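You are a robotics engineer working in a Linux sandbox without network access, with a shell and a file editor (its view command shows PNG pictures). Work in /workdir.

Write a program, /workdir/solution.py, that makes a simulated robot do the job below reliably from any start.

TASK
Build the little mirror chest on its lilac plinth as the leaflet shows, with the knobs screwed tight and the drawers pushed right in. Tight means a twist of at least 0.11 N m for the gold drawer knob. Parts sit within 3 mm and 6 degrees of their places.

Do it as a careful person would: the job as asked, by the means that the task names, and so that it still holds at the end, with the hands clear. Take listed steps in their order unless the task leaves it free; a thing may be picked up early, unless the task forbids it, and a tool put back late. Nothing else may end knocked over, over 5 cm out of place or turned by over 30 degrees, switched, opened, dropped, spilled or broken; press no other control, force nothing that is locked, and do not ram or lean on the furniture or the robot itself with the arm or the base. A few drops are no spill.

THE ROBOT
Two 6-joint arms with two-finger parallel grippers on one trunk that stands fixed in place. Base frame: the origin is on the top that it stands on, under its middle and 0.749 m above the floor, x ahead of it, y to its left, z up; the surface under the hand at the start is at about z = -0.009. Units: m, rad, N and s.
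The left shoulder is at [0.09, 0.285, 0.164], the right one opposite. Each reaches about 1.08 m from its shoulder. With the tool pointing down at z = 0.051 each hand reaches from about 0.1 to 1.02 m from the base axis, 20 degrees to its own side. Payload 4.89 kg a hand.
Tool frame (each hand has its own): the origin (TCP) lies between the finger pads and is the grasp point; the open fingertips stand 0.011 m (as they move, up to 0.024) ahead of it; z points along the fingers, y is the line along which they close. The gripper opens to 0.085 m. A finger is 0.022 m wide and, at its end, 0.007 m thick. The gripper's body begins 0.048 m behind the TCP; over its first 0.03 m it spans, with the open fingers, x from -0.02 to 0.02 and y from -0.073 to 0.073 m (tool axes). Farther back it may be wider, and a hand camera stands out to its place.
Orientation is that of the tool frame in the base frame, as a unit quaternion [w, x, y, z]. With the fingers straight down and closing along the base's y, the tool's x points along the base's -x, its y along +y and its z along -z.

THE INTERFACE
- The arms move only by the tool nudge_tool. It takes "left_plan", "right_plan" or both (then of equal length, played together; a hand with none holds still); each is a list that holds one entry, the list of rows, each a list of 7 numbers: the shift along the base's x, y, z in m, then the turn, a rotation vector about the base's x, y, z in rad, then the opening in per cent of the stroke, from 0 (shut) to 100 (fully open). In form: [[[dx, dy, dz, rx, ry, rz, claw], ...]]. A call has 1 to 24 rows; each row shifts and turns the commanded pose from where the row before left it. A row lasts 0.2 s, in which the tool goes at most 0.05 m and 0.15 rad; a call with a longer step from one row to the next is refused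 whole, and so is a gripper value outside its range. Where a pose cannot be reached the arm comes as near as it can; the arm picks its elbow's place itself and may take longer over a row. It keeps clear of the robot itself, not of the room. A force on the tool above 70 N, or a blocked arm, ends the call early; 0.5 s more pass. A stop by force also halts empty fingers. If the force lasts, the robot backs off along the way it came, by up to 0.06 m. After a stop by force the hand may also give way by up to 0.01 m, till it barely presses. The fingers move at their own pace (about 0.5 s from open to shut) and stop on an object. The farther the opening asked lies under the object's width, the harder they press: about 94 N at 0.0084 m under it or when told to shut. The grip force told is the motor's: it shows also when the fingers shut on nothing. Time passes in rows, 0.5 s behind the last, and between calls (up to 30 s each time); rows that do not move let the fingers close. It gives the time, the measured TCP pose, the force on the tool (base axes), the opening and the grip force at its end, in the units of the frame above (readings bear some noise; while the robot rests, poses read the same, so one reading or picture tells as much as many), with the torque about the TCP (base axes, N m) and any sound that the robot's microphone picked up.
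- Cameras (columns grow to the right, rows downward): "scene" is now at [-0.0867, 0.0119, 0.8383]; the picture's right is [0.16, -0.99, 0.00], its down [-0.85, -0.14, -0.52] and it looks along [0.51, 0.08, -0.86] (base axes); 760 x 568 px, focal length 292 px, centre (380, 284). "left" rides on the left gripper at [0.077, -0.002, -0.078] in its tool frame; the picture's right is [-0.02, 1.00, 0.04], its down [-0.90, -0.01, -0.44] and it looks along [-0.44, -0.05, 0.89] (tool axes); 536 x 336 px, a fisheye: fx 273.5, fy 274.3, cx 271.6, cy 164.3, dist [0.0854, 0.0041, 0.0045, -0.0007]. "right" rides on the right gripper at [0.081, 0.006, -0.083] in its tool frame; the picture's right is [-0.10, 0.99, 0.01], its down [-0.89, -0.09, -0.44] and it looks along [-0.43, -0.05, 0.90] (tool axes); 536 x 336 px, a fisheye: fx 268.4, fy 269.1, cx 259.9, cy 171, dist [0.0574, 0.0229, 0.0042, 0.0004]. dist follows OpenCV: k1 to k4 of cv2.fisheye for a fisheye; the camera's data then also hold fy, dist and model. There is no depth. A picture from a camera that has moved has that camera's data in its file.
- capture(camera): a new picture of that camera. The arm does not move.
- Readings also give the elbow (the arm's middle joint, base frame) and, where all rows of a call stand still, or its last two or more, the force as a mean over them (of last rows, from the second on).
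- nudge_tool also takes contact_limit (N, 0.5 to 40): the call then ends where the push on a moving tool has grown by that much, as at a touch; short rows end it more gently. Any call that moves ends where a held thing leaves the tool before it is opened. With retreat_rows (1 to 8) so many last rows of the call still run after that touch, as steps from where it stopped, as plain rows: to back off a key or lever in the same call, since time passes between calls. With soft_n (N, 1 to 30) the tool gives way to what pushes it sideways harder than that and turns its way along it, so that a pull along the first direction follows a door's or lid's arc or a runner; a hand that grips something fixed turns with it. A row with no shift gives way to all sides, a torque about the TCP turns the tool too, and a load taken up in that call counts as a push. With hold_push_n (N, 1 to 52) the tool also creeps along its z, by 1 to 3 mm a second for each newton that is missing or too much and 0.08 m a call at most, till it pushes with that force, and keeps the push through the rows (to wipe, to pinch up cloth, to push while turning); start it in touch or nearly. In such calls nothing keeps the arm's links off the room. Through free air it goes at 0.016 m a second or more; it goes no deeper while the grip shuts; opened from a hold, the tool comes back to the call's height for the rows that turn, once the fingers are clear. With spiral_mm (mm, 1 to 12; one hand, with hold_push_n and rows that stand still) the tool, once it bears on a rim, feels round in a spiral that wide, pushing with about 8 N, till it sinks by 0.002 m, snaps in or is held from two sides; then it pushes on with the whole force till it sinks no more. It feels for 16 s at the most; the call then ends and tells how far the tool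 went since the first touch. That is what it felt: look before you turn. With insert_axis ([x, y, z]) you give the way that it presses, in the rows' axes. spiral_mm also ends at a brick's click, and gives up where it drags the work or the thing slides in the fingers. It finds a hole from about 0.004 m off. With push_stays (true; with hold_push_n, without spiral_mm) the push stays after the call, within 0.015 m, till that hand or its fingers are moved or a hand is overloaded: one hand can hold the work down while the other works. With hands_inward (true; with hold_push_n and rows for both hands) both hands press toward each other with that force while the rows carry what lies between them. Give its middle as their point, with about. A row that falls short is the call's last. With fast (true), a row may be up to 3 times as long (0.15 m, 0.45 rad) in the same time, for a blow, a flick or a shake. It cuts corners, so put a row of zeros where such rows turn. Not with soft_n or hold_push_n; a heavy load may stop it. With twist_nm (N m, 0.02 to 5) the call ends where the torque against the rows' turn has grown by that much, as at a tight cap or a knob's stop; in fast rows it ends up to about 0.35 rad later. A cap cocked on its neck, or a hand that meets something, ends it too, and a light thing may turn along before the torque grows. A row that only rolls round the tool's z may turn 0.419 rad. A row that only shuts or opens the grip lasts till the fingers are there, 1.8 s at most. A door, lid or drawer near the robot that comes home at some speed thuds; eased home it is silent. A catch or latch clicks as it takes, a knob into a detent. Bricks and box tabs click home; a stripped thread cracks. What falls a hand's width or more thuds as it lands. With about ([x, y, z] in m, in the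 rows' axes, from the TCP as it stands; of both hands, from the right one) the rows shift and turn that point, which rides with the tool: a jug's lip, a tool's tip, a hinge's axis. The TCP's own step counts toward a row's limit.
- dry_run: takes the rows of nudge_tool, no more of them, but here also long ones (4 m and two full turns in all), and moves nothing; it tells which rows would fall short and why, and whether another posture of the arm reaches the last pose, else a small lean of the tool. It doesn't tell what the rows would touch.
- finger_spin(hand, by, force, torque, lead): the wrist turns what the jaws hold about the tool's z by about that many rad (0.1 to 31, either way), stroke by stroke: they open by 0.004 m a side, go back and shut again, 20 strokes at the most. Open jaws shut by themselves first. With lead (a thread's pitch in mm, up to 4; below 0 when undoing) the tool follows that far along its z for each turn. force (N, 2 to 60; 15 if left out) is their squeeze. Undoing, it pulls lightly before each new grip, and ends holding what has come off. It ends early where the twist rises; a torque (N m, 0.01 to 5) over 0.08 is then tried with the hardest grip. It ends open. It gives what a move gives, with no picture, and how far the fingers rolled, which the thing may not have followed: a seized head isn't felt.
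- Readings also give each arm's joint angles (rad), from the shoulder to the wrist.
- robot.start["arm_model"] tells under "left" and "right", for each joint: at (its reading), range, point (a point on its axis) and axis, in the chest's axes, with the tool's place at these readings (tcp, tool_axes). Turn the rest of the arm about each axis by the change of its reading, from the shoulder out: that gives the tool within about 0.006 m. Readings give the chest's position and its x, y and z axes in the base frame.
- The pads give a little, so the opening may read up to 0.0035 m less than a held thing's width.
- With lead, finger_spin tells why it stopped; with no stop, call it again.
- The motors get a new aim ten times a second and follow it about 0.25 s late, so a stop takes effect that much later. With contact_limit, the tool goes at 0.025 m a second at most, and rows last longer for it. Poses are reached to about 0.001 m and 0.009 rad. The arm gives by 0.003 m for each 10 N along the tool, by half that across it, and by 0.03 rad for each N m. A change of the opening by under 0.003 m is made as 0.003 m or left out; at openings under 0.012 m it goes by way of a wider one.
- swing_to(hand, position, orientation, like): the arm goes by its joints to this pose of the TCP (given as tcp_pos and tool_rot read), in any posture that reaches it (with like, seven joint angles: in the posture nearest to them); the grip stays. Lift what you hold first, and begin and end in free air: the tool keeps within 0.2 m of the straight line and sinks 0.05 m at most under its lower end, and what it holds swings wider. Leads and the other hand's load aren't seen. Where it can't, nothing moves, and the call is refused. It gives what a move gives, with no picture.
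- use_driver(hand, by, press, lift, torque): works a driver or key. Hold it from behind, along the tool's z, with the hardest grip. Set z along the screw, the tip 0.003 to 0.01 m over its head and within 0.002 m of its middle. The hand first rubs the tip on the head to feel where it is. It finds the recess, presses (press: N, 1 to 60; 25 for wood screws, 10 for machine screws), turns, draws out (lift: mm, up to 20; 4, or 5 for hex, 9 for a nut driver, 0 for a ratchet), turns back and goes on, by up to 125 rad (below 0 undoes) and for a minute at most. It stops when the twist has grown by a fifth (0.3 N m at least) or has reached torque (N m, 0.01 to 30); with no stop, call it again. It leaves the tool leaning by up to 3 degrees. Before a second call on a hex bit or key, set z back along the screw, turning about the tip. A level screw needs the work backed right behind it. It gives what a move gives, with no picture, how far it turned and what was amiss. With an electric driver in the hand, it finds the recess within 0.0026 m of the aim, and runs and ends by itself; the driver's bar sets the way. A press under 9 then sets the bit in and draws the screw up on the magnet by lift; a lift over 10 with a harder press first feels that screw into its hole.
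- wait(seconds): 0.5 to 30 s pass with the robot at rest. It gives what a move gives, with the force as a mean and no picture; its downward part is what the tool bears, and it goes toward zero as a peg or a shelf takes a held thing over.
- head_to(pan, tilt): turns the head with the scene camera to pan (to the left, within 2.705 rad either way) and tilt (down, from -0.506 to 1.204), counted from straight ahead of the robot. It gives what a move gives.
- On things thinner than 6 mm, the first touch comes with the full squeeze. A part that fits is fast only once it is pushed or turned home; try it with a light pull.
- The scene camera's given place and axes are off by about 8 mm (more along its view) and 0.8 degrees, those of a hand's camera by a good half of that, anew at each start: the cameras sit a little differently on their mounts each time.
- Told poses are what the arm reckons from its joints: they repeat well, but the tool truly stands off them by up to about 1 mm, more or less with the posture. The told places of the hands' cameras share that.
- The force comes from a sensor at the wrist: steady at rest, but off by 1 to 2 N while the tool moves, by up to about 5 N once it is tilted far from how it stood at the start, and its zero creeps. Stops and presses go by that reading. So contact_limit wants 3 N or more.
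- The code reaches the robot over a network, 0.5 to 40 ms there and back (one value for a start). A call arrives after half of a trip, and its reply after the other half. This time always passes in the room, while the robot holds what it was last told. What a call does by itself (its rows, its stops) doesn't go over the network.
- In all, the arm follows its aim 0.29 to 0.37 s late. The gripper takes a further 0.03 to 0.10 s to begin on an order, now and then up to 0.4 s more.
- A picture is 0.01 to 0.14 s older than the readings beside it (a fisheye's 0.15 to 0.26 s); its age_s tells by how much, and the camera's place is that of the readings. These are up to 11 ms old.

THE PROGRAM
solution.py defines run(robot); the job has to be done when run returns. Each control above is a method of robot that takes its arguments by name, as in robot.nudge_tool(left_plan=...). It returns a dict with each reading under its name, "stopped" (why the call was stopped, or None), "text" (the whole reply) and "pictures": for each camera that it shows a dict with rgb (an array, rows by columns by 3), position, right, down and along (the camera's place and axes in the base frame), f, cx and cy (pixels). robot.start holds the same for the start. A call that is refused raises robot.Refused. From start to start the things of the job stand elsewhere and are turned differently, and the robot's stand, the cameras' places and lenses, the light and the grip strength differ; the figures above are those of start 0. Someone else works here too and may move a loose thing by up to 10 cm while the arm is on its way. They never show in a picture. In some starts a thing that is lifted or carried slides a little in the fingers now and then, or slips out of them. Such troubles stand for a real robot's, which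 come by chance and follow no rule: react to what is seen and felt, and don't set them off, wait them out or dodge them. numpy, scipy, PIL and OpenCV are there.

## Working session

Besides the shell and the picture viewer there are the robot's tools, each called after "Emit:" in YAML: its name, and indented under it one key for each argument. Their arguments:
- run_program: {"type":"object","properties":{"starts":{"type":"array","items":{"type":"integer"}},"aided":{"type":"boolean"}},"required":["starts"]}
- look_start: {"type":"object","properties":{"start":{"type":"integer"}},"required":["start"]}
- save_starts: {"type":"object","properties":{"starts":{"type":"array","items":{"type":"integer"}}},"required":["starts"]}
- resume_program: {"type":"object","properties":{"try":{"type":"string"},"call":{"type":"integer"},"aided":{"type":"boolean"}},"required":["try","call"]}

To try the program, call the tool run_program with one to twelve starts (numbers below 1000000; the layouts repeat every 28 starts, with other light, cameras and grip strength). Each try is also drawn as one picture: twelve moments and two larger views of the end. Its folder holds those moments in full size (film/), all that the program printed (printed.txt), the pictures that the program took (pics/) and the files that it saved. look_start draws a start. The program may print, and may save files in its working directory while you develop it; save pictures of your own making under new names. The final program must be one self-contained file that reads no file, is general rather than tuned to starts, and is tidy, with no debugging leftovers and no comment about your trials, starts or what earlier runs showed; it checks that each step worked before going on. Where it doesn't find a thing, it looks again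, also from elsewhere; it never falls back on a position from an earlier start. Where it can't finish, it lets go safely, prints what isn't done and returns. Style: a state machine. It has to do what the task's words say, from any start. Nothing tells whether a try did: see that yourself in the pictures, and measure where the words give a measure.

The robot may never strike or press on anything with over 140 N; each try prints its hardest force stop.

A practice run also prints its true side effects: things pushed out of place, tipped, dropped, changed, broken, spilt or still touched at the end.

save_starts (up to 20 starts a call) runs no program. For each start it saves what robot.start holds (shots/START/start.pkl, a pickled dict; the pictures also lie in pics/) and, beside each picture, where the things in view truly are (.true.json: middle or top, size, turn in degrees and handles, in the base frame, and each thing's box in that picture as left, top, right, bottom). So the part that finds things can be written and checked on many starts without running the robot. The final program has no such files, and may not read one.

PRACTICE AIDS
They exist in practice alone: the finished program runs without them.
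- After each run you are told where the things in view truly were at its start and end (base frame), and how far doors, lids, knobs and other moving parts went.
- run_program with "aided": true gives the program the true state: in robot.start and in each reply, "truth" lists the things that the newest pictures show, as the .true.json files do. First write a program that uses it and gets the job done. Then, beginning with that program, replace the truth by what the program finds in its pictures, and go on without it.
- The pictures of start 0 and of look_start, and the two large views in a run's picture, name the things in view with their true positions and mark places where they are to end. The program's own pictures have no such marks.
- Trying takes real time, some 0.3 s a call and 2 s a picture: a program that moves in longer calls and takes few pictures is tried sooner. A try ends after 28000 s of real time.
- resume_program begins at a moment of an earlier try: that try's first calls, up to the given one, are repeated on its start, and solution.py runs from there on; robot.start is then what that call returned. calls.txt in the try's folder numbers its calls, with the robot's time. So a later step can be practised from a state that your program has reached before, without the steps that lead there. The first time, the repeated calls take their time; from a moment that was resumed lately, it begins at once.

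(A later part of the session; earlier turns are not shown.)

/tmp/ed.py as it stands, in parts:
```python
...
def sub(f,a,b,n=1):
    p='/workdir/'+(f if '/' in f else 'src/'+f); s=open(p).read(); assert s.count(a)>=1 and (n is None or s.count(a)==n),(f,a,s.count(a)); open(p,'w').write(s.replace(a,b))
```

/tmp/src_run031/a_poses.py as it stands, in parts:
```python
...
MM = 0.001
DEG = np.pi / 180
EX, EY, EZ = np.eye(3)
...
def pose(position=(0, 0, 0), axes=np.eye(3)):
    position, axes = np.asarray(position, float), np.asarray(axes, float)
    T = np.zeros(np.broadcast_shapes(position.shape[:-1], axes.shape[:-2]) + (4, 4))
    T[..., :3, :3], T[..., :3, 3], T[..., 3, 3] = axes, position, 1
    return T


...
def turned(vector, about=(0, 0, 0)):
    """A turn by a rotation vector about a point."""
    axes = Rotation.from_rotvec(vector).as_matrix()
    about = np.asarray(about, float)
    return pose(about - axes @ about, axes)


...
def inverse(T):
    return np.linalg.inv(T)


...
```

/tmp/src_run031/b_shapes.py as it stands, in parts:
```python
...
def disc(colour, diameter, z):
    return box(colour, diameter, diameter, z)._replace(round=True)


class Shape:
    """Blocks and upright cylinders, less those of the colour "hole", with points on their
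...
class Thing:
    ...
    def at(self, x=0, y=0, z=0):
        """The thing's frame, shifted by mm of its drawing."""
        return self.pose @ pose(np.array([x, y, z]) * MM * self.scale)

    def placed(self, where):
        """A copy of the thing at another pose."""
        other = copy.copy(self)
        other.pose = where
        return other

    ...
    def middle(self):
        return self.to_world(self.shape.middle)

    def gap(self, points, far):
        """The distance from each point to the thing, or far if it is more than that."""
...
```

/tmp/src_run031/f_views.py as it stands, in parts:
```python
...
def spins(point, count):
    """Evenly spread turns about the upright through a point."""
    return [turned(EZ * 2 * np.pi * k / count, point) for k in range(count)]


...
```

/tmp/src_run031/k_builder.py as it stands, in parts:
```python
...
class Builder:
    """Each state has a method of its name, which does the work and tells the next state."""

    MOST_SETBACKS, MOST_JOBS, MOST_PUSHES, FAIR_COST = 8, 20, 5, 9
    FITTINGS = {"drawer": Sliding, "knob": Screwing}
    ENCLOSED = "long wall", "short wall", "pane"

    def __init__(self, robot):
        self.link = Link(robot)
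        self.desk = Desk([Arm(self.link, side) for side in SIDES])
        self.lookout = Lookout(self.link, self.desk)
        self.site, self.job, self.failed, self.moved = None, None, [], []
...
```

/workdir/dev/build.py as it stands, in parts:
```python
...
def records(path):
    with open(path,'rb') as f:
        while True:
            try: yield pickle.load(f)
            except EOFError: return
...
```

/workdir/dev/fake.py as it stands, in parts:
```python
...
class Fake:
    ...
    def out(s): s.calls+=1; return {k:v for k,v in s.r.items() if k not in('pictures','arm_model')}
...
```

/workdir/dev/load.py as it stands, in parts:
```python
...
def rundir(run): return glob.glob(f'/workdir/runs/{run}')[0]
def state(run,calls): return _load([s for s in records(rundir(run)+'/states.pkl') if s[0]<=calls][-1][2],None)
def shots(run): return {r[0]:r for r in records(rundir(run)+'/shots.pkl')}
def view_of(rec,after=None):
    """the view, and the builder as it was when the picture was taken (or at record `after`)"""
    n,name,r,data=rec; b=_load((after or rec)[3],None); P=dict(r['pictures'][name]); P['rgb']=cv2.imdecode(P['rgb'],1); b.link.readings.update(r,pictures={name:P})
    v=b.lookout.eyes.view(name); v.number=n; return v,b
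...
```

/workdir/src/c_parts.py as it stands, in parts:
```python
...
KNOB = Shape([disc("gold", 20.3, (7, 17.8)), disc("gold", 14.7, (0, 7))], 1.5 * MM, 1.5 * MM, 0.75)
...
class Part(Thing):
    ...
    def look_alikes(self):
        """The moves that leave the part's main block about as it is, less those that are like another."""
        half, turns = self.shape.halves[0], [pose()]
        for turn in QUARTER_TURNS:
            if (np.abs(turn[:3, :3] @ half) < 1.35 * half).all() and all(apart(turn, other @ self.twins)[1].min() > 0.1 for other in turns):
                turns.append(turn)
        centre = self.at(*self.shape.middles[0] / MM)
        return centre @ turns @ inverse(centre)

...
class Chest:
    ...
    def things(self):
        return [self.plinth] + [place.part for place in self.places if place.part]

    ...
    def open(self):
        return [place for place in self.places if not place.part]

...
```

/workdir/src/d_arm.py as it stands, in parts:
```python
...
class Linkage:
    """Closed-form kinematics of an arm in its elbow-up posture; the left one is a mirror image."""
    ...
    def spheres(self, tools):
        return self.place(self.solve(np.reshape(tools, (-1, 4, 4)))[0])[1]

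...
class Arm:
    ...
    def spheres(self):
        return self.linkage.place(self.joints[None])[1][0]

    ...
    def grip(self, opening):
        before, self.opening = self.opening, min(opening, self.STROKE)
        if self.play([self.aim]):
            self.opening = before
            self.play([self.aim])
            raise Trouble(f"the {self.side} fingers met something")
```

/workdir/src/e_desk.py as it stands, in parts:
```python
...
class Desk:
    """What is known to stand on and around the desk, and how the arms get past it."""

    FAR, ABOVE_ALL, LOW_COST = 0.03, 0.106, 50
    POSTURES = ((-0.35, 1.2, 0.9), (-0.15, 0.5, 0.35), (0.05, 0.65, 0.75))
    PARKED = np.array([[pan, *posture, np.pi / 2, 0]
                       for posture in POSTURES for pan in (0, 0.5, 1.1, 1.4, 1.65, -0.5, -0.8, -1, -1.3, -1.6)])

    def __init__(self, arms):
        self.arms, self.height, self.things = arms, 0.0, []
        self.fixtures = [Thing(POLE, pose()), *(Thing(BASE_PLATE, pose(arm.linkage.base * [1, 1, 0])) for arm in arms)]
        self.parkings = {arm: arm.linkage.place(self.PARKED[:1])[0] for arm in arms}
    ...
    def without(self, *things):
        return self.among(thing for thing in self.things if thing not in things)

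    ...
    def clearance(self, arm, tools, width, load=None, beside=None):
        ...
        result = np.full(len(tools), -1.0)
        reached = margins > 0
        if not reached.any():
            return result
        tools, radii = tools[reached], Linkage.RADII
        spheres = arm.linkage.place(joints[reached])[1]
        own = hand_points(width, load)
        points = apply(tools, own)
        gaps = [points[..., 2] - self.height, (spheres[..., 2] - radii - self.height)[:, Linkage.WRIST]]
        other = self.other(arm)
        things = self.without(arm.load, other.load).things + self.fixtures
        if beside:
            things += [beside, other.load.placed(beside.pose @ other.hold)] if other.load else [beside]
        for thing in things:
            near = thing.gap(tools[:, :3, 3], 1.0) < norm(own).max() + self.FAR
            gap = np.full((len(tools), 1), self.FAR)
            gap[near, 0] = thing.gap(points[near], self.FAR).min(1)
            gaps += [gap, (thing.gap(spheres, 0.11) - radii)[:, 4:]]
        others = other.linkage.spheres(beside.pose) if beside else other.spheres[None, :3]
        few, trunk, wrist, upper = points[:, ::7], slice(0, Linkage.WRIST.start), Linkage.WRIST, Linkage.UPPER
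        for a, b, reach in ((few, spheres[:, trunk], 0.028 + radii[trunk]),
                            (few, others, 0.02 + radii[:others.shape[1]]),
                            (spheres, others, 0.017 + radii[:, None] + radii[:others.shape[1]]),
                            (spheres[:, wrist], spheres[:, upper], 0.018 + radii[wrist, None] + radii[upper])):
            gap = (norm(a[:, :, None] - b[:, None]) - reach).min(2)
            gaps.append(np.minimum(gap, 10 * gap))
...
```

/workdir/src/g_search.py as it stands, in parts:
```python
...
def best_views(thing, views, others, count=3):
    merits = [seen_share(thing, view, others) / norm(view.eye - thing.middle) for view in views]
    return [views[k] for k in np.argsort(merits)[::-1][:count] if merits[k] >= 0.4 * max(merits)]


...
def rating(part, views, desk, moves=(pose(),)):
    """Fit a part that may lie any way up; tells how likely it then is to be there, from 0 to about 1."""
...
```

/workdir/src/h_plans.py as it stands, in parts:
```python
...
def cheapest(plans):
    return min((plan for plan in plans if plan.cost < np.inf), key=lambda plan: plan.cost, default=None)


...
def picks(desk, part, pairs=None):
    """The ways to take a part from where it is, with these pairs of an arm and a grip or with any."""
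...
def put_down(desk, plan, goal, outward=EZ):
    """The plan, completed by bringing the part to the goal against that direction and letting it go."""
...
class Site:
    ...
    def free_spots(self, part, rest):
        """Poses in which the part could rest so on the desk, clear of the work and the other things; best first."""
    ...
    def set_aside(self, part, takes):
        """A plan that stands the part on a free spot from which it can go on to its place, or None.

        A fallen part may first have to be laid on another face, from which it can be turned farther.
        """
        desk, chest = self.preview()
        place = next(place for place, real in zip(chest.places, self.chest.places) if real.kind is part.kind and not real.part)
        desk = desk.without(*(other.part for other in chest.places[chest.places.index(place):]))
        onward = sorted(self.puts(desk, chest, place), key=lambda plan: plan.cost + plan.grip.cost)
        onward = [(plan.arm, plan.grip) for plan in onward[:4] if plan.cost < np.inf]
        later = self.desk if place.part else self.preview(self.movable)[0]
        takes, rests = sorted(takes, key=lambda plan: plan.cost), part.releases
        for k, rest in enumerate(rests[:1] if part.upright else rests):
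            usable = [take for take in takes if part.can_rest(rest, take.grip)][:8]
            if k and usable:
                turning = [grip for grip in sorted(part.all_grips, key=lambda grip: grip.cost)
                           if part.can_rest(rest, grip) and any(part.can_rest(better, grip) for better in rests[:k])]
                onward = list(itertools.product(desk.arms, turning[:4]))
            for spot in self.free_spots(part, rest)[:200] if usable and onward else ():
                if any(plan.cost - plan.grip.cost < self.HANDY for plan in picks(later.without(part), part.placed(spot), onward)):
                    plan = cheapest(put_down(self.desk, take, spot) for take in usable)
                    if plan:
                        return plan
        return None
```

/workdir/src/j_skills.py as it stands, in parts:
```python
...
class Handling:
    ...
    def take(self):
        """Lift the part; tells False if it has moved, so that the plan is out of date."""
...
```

View /workdir/my/v.png

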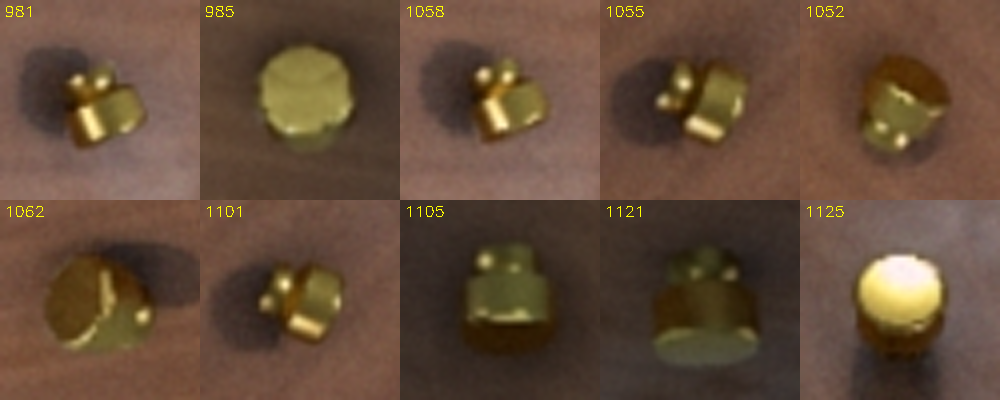

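```bash
cd /workdir/dev; python3 - <<'E'
from ed import sub
sub('c_parts.py','''        """The moves that leave the part's main block about as it is, less those that are like another."""
''','''        """The moves that leave the part's main block about as it is, less those that are like another."""
        if self.shape is KNOB:
            lying = np.array(spins((0, 0, 0), 12)) @ turned(EX * 74 * DEG)
            return [pose(), *pose(self.middle) @ [pose(), turned(EX * np.pi), *lying] @ inverse(self.at(0, 0, 9))]
''')
sub('e_desk.py','''(spheres[..., 2] - radii - self.height)[:, Linkage.WRIST]]''','''(spheres[..., 2] - radii - self.ELBOW_ROOM - self.height)[:, Linkage.WRIST]]''')
sub('e_desk.py','''(thing.gap(spheres, 0.11) - radii)[:, 4:]]''','''(thing.gap(spheres, 0.13) - radii - self.ELBOW_ROOM * (thing in self.things))[:, 4:]]''')
sub('e_desk.py','''    FAR, ABOVE_ALL, LOW_COST = 0.03, 0.106, 50''','''    FAR, ELBOW_ROOM, ABOVE_ALL, LOW_COST = 0.03, 0.018, 0.106, 50''')
sub('h_plans.py','''            for spot in self.free_spots(part, rest)[:200] if usable and onward else ():
                if any(plan.cost - plan.grip.cost < self.HANDY for plan in picks(later.without(part), part.placed(spot), onward)):
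                    plan = cheapest(put_down(self.desk, take, spot) for take in usable)
''','''            for tried, spot in enumerate(self.free_spots(part, rest)[:200] if usable and onward else ()):
                if any(plan.cost - plan.grip.cost < self.HANDY for plan in picks(later.without(part), part.placed(spot), onward)):
                    plan = cheapest(put_down(self.desk, take, spot) for take in usable if take.cost < usable[0].cost + 2 + tried / 5)
''')
sub('k_builder.py','= 8, 20, 5, 9','= 14, 30, 5, 9')
E
cat > /tmp/a.py <<'E'
exec(open('/workdir/dev/load.py').read().split("if __name__")[0])
import time
sets=[]
for run,c,pose_c in (('033_start2',981,981),('033_start2',1058,1058),('033_start2',1101,1101),('033_start2',1025,1025),('031_start18',1011,1011)):
    S={r[0]:r for r in records(rundir(run)+'/shots.pkl') if c-22<r[0]<=c}; b=state(run,pose_c)
    K=[t for t in b.lookout.loose if t.shape is KNOB and not t.upright][0]; b.desk.things.remove(K)
    sets.append((K,[view_of(S[k])[0] for k in sorted(S)[-5:]],b.desk))
for run in ('031_start5','031_start27','031_start10'):
    st=list(records(rundir(run)+'/states.pkl')); c=[s[0] for s in st if s[1]=='CHOOSE'][0]; b=state(run,c); V=[]
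    for r in records(rundir(run)+'/shots.pkl'):
        if r[0]>c: break
        if r[0]>c-38 and r[1]!='scene': V.append(view_of(r)[0])
    K=[t for t in b.desk.things if t.shape is KNOB][0]; b.desk.things.remove(K); sets.append((K,best_views(K,V,b.desk.things),b.desk))
for name,sol in (('old',KNOB.solids),('h8.5',[disc("gold",20.3,(8.5,17.8)),disc("gold",14.2,(0,8.5))]),('h9.5',[disc("gold",20.3,(9.5,17.8)),disc("gold",14.2,(0,9.5))]),
    ('waist',[disc("gold",20.3,(8.5,17.8)),disc("gold",14.2,(0,3.5)),disc("gold",11.5,(3.5,8.5))])):
    KNOB.__dict__.update(Shape(sol,1.5*MM,1.5*MM,.75).__dict__); out=[]; t=time.time()
    for K,V,d in sets:
        k=K.placed(K.pose); s=rating(k,V,d,k.look_alikes); out.append('%.2f/%.2f/%.1f'%(s,k.pose[2,2],(k.middle[2]-d.height)*1000/k.scale))
    print(name,*out,round(time.time()-t))
E
python3 /tmp/a.py
```

```text
old 0.86/0.28/10.1 0.79/0.29/9.3 0.82/0.26/9.7 0.99/-1.00/8.5 0.84/-1.00/8.8 1.11/1.00/7.6 0.94/1.00/8.6 1.14/0.99/7.4 18
h8.5 0.92/0.37/10.3 0.87/0.38/8.7 0.87/0.36/9.7 1.00/-1.00/9.1 0.85/-1.00/9.2 1.12/1.00/6.9 0.88/1.00/8.6 1.07/1.00/7.1 17
h9.5 0.82/0.40/8.8 0.82/0.38/7.9 0.80/0.36/9.8 1.01/-1.00/9.5 0.83/-1.00/9.5 1.02/1.00/6.8 0.83/1.00/8.5 1.00/1.00/7.0 18
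waist 0.85/0.38/9.6 0.82/0.38/9.5 0.83/0.36/9.7 1.00/-1.00/9.1 0.82/-1.00/9.2 1.12/1.00/6.9 0.88/1.00/8.7 1.02/1.00/7.2 20
```

```bash
cd /workdir && wc -l src/*.py && cat dev/fakes.sh && cat dev/build.py
```

```text
   113 src/a_poses.py
   211 src/b_shapes.py
   231 src/c_parts.py
   214 src/d_arm.py
   193 src/e_desk.py
   282 src/f_views.py
   299 src/g_search.py
   264 src/h_plans.py
   355 src/i_lookout.py
   409 src/j_skills.py
   200 src/k_builder.py
  2771 total
#!/bin/bash
# run the stand-in on several starts, two at a time
cd /workdir; python3 dev/build.py dev
echo "$@" | tr ' ' '\n' | xargs -P2 -I{} sh -c 'python3 dev/fake.py {} > /tmp/f{}.txt 2>&1'
for s in "$@"; do echo "$(tail -1 /tmp/f$s.txt) | $(grep -h ' plan ' runs/fake$s/log.txt | awk '$4=="Handling"{printf "%s ",$5} $4=="Dragging"{printf "DRAG "}') | $(head -n -1 /tmp/f$s.txt | uniq -c | cut -c7-62 | tr '\n' ';')"; done
"""python3 dev/build.py final | EXP.py [RUN CALL|STATE_INDEX]"""
import sys,glob,pickle,base64,re
src=''.join(open(f).read() for f in sorted(glob.glob('/workdir/src/*.py')))
def records(path):
    with open(path,'rb') as f:
        while True:
            try: yield pickle.load(f)
            except EOFError: return
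if __name__=='__main__':
    if sys.argv[1]=='final': src=''.join(l for l in src.splitlines(True) if not l.rstrip().endswith('#!'))
    else:
        src+=open('/workdir/dev/hooks.py').read()+'\nRESUME=None\n'
        if len(sys.argv)>2:
            S=[s for s in records(glob.glob(f'/workdir/runs/{sys.argv[2]}/states.pkl')[0]) if s[0]==int(sys.argv[3])][-1 if len(sys.argv)<5 else int(sys.argv[4])]; print('resume',S[:2])
            src+='RESUME=%r\n'%base64.b64encode(pickle.dumps(S))
        src+=''.join(open('/workdir/dev/'+f).read() for f in sys.argv[1].split(',') if f!='dev')
        if len(sys.argv)>2 and sys.argv[1]=='dev': src+='def run(robot):\n    b,state=restore(robot); b.run(State[state])\n'
    compile(src,'solution.py','exec'); open('/workdir/solution.py','w').write(src)
```

```bash
cd /workdir && (time bash dev/fakes.sh $(seq 0 10) 39 $(seq 12 27)) > /tmp/fakes_all.txt 2>&1 &
sleep 2; cd /workdir; cat src/a_poses.py src/c_parts.py
```

```text
"""Build the little mirror chest in the order of its leaflet.

The parts are found by colour and outline and located by fitting their edges in
the pictures of the hand cameras. Grasps and paths are planned against a model
of the desk. A state machine fetches, fits and checks one part after the other.
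"""
import contextlib
import copy
import enum
import functools
import heapq
import itertools
from collections import namedtuple

import cv2
import numpy as np
from scipy import ndimage, spatial
from scipy.sparse import csgraph
from scipy.spatial.transform import Rotation

MM = 0.001
DEG = np.pi / 180
EX, EY, EZ = np.eye(3)
SIDES = ("left", "right")
CORNERS = np.array(list(itertools.product((-1, 1), repeat=3)))


class Trouble(Exception):
    """A step did not work out; the state machine decides how to go on."""


# ------------------------------------------------------------------ poses (4 x 4, often stacked)

def norm(v):
    return np.linalg.norm(v, axis=-1)


def dot(a, b):
    return (a * b).sum(-1)


def unit(v):
    v = np.asarray(v, float)
    return v / np.maximum(norm(v), 1e-12)[..., None]


def heading(angle):
    """The level direction at that angle from the x axis."""
    return np.stack([np.cos(angle), np.sin(angle), np.zeros_like(angle, float)], -1)


def pose(position=(0, 0, 0), axes=np.eye(3)):
    position, axes = np.asarray(position, float), np.asarray(axes, float)
    T = np.zeros(np.broadcast_shapes(position.shape[:-1], axes.shape[:-2]) + (4, 4))
    T[..., :3, :3], T[..., :3, 3], T[..., 3, 3] = axes, position, 1
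    return T


def facing(position, y, z):
    """The pose whose z axis is z and whose y axis is as near to y as may be."""
    z = unit(z)
    x = unit(np.cross(y, z))
    return pose(position, np.stack(np.broadcast_arrays(x, np.cross(z, x), z), -1))


def turned(vector, about=(0, 0, 0)):
    """A turn by a rotation vector about a point."""
    axes = Rotation.from_rotvec(vector).as_matrix()
    about = np.asarray(about, float)
    return pose(about - axes @ about, axes)


def moved(step):
    """The pose that a shift and a rotation vector (six numbers) stand for."""
    step = np.asarray(step, float)
    return pose(step[..., :3], Rotation.from_rotvec(step[..., 3:]).as_matrix())


def step_between(a, b):
    """The shift and the rotation vector, in the outer axes, that lead from pose a to pose b."""
    turn = Rotation.from_matrix(b[..., :3, :3] @ np.swapaxes(a[..., :3, :3], -1, -2))
    return np.concatenate([b[..., :3, 3] - a[..., :3, 3], turn.as_rotvec()], -1)


def apart(a, b):
    """The distance and the angle between two poses."""
    step = step_between(a, b)
    return norm(step[..., :3]), norm(step[..., 3:])


def between(a, b, count):
    """Evenly spaced poses on the straight way from a (left out) to b."""
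    steps = np.arange(1, count + 1)[:, None] / count * step_between(a, b)
    return pose(a[:3, 3] + steps[:, :3], moved(steps)[:, :3, :3] @ a[:3, :3])


def scaled(T, scale):
    return pose(T[:3, 3] * scale, T[:3, :3])


def levelled(T, height):
    """The nearest upright pose at that height."""
    return facing((*T[:2, 3], height), T[:3, 1], EZ)


def inverse(T):
    return np.linalg.inv(T)


def apply(T, points):
    if T.ndim == 2:
        return np.asarray(points) @ T[:3, :3].T + T[:3, 3]
    return points @ np.swapaxes(T[:, :3, :3], 1, 2) + T[:, None, :3, 3]


# ------------------------------------------------------------------ the kit, in mm at scale 1

WALL_XS, BAY_XS, POST_XS = (-94.5, -31.5, 31.5, 94.5), (-63, 0, 63), (-56, 56)


def slots(z):
    return [box("hole", 197, (33.5, 41.5), z)] + [box("hole", (x - 4, x + 4), (-40.5, 30.5), z) for x in WALL_XS]


PLINTH = Shape([box("lilac", 209.7, 93.7, (3.2, 16)), *slots((9, 16))])
LONG_WALL = Shape([box("white", 196, 7, (0, 57))], rounding=1.3 * MM)
SHORT_WALL = Shape([box("white", 7, 70, (0, 57))], 2 * MM, 1.3 * MM)
TOP = Shape([box("lilac", 209.7, 93.8, (0, 8)), box("lilac", 143.8, (8.1, 31.9), (8, 26)), *slots((0, 4))]
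            + [box("hole", (x - 5.45, x + 5.45), (14.55, 25.45), (13, 26)) for x in POST_XS])
DRAWER = Shape([box("wood", 53, (-22, 19), (0, 71)), box("white", 54, 44, (66, 72)),
                disc("steel", 5, (72, 80)), box("hole", 47, (-19, 19), (3, 66))], 2 * MM, 0.4 * MM)
KNOB = Shape([disc("gold", 20.3, (7, 17.8)), disc("gold", 14.7, (0, 7))], 1.5 * MM, 1.5 * MM, 0.75)
POST = Shape([box("white", 16, 16, (12, 84)), box("hole", (2, 8), 6.2, (12, 84)),
              box("wood", (-6, 1), 7, (84, 91)), box("wood", 10, 10, (0, 12))], 2 * MM, 0.5 * MM)
PANE = Shape([box("mirror", 107, 5, (0, 71))], rounding=0.6 * MM, clarity=0.9)
RAIL = Shape([box("lilac", 140, 18, (0, 16)), box("pink", 30, 8, (16, 41.6))], rounding=0.5 * MM)

Kind = namedtuple("Kind", "name shape twins grips tips depth short", defaults=[0.0])
Kind.__doc__ = """A sort of part.

twins: the turns after which it is the same; tips: its points that enter the seat first;
depth: how far they go in; short: how far before its place the hand has to let go.
"""
Grip = namedtuple("Grip", "site width depth tilt cost")
TILTS = (0, 15, -15, 30, -30, 45, -45)


def grips(site, closing, width, depth, tilts=TILTS, flips=(1, -1), pointing=-EZ, cost=0.0):
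    """Ways to pinch a part at a site, with the fingers reaching that deep past it (all in mm).

    The fingers point as given, turned about the closing line by each of the tilts (degrees).
    """
    return [Grip(facing(np.array(site) * MM, flip * closing, turned(closing * tilt * DEG)[:3, :3] @ pointing),
                 width * MM, depth * MM, tilt * DEG, cost + abs(tilt - tilts[0]) / 15)
            for tilt in tilts for flip in flips]


def twins(shape, *axes, steps=2):
    return [pose()] + [turned(axis * 2 * np.pi * k / steps, shape.middle) for axis in axes for k in range(1, steps)]


def tips(xs, ys):
    return np.array(list(itertools.product(xs, ys, [0]))) * MM


KINDS = {kind.name: kind for kind in (
    Kind("top", TOP, twins(TOP), grips((0, 20, 26), EY, 24, 15, TILTS[:5]),
         np.vstack([tips(WALL_XS, (-40, 30)), tips((-98, 98), [37.5])]), 4 * MM),
    Kind("long wall", LONG_WALL, twins(LONG_WALL, EX, EY, EZ), grips((0, 0, 57), EY, 7, 28),
         tips((-98, 98), [0]), 7 * MM),
    Kind("short wall", SHORT_WALL, twins(SHORT_WALL, EX, EY, EZ), grips((0, 0, 57), EX, 7, 28),
         tips([0], (-35, 35)), 7 * MM),
    Kind("drawer", DRAWER, twins(DRAWER),
         grips((0, 0, 69), -EX, 54, 16, (45, 35, 55, 25, 65)) + grips((0, 0, 69), EX, 54, 16, TILTS[:3])
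         + grips((0, 0, 69), EY, 44, 12, TILTS[:3]),
         tips((-26.5, 26.5), [0]), 74 * MM, 28 * MM),
    Kind("pane", PANE, twins(PANE, EX, EY, EZ), grips((0, 0, 71), EY, 5, 28),
         tips((-53.5, 53.5), [0]), 72 * MM),
    Kind("rail", RAIL, twins(RAIL, EZ), grips((0, 0, 16), EY, 18, 13, TILTS[:5]),
         tips((-58.5, 58.5), [0]), 7 * MM),
    Kind("post", POST, twins(POST), grips((0, 0, 84), EY, 16, 28) + grips((0, 0, 84), EX, 16, 28),
         tips((-5, 5), (-5, 5)), 12 * MM),
    Kind("knob", KNOB, twins(KNOB, EZ, steps=12),
         grips((0, 0, 18), EX, 21, 15.3, (55, 45), [1]) + grips((0, 0, 18), EX, 21, 15, [0], [1]),
         tips([0], [0]), 8 * MM, 5 * MM))}
DRAWER_PUSHES = grips((0, -14, 72), -EX, 31, 0, (45, 35, 55))
KNOB_TURNING = (grips((0, 0, 11.3), EX, 21, 8.6, [45], cost=3) + grips((0, 10, 13), EX, 21, 18, TILTS[:3], pointing=-EY, cost=4)
                + grips((0, 0, 2.5), EX, 21, 13.8, (45, 35, 0), pointing=EZ, cost=3))
QUARTER_TURNS = pose(axes=Rotation.create_group("O").as_matrix())


class Part(Thing):
    """A part of the kit."""

    def __init__(self, kind, where, scale):
        super().__init__(kind.shape, where, scale)
        self.kind, self.examined = kind, False

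    @property
    def twins(self):
        return np.array([scaled(twin, self.scale) for twin in self.kind.twins])

    @property
    def look_alikes(self):
        """The moves that leave the part's main block about as it is, less those that are like another."""
        if self.shape is KNOB:
            lying = np.array(spins((0, 0, 0), 12)) @ turned(EX * 74 * DEG)
            return [pose(), *pose(self.middle) @ [pose(), turned(EX * np.pi), *lying] @ inverse(self.at(0, 0, 9))]
        half, turns = self.shape.halves[0], [pose()]
        for turn in QUARTER_TURNS:
            if (np.abs(turn[:3, :3] @ half) < 1.35 * half).all() and all(apart(turn, other @ self.twins)[1].min() > 0.1 for other in turns):
                turns.append(turn)
        centre = self.at(*self.shape.middles[0] / MM)
        return centre @ turns @ inverse(centre)

    @property
    def upright(self):
        return (self.pose @ self.twins)[:, 2, 2].max() > np.cos(5 * DEG)

    @property
    def ups(self):
        """The part's own directions that may point up, less those that are like another."""
        ups = []
        for up in (EZ, EX, EY, -EX, -EY, -EZ):
            if all((self.twins[:, :3, :3] @ up @ other).max() < 0.9 for other in ups):
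                ups.append(up)
        return ups

    @property
    def rests(self):
        """The poses in which the part can lie at height zero, the upright one first."""
        turns = [inverse(facing((0, 0, 0), np.roll(up, -1), up)) for up in self.ups]
        return [pose(-EZ * apply(turn, self.shape.cover)[:, 2].min() * self.scale) @ turn for turn in turns]

    @property
    def releases(self):
        """The poses in which the part can be let go: its rests, but the fingertips stand out below a knob's side."""
        return [pose(EZ * 6 * MM * (self.shape is KNOB and abs(rest[2, 2]) < 0.5)) @ rest for rest in self.rests]

    @property
    def all_grips(self):
        """The grips with which the part can be fitted, and dearer ones on its main block from every side."""
        if self.shape is KNOB:
            return self.kind.grips + KNOB_TURNING
        middle, half, found = self.shape.middles[0] / MM, self.shape.halves[0] / MM, list(self.kind.grips)
        for up, closing in itertools.product(self.ups, np.eye(3)):
            height, width = 2 * half @ np.abs(up), 2 * half @ closing
            if not up @ closing and width < 75:
                for aside, depth in itertools.product((0, -0.6, 0.6), {min(height - 1.3, most) for most in (13, 24)}):
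                    site = middle + half * (up + aside * np.cross(up, closing))
                    found += grips(site, closing, width, depth, (0, 30, -30, 45, -45, 58, -58), pointing=-up,
                                   cost=3 + abs(aside) * norm(half) / 25)
        return found

    def can_rest(self, rest, grip):
        """Whether the hand points down and clears the desk when it holds the part so in that pose."""
        tools = rest @ self.twins @ self.tool_for(grip)
        tools = tools[tools[:, 2, 2] < -0.3]
        return (apply(tools, hand_points(grip.width * self.scale))[..., 2].min(1) > MM).any()

    def tool_for(self, grip):
        """The tool's pose in the part's frame."""
        reach = (grip.depth * self.scale - 11 * MM * abs(np.sin(grip.tilt))) / np.cos(grip.tilt)
        return scaled(grip.site, self.scale) @ pose(EZ * (reach - fingertip(grip.width * self.scale)))


def rack_shape(length, width, parts):
    """A board with a slot for the foot of each part."""
    feet = [(x, y, *KINDS[name].shape.solids[-1].high[:2] / MM + 0.7) for name, x, y in parts]
    return Shape([box("wood", length, width, (0, 14))]
                 + [box("hole", (x - dx, x + dx), (y - dy, y + dy), (5, 14)) for x, y, dx, dy in feet])


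RACKS = {rack_shape(*size, parts): parts for *size, parts in (
    (230, 150, [("long wall", 0, -54.7)] + [("short wall", x, 27.2) for x in (-84, -28, 28, 84)]),
    (250, 50, [("pane", 0, 0), ("post", -100, 0), ("post", 100, 0)]))}


def full_rack(shape, scale):
    """A rack, followed by the parts that come in it."""
    rack = Thing(shape, pose(), scale)
    return [rack] + [Part(KINDS[name], rack.at(x, y, 5), scale) for name, x, y in RACKS[shape]]


class Place:
    """Where a part belongs, in the plinth's frame. It goes in against its own z axis.

    A knob's place has that of its drawer as its host.
    """

    def __init__(self, kind, position, y=EY, z=EZ):
        self.kind, self.pose = KINDS[kind], facing(np.array(position) * MM, y, z)
        self.part, self.host, self.fault, self.pushes = None, None, None, 0


class Chest:
    """The plinth and the places on it, in the order of the leaflet."""

    def __init__(self, plinth):
        self.plinth = plinth
        self.places = [Place("long wall", (0, 37.5, 9)),
                       *(Place("short wall", (x, -5, 9)) for x in WALL_XS),
                       Place("top", (0, 0, 62)),
                       *(Place("drawer", (x, 34, 38), EZ, -EY) for x in BAY_XS),
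                       *(Place("knob", (x, -38, 38), EZ, -EY) for x in BAY_XS),
                       *(Place("post", (x, 20, 76), -np.sign(x) * EY) for x in POST_XS),
                       Place("pane", (0, 20, 88)),
                       Place("rail", (0, 20, 160))]
        for knob, drawer in zip(self.named("knob"), self.named("drawer")):
            knob.host = drawer

    @property
    def scale(self):
        return self.plinth.scale

    @property
    def things(self):
        return [self.plinth] + [place.part for place in self.places if place.part]

    @property
    def open(self):
        return [place for place in self.places if not place.part]

    def named(self, name):
        return [place for place in self.places if place.kind.name == name]

    def goal(self, place):
        return self.plinth.pose @ scaled(place.pose, self.scale)

    def standing_out(self, place):
        return (inverse(self.goal(place)) @ place.part.pose)[2, 3]

    def model(self, place):
        """A part as it is to sit in its place."""
        return Part(place.kind, self.goal(place), self.scale)

    def mouths(self, place):
        """The points where a part's tips enter, and the things that these lie on."""
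        points = apply(scaled(place.pose, self.scale), (place.kind.tips + EZ * place.kind.depth) * self.scale)
        frames = [pose()] + [scaled(other.pose, self.scale) for other in self.places if other.part]
        things = self.things
        nearest = np.argmin([thing.gap(apply(self.plinth.pose, points), 1.0) for thing in things], 0)
        return (np.array([apply(things[k].pose @ inverse(frames[k]), point) for k, point in zip(nearest, points)]),
                [things[k] for k in set(nearest)])
```

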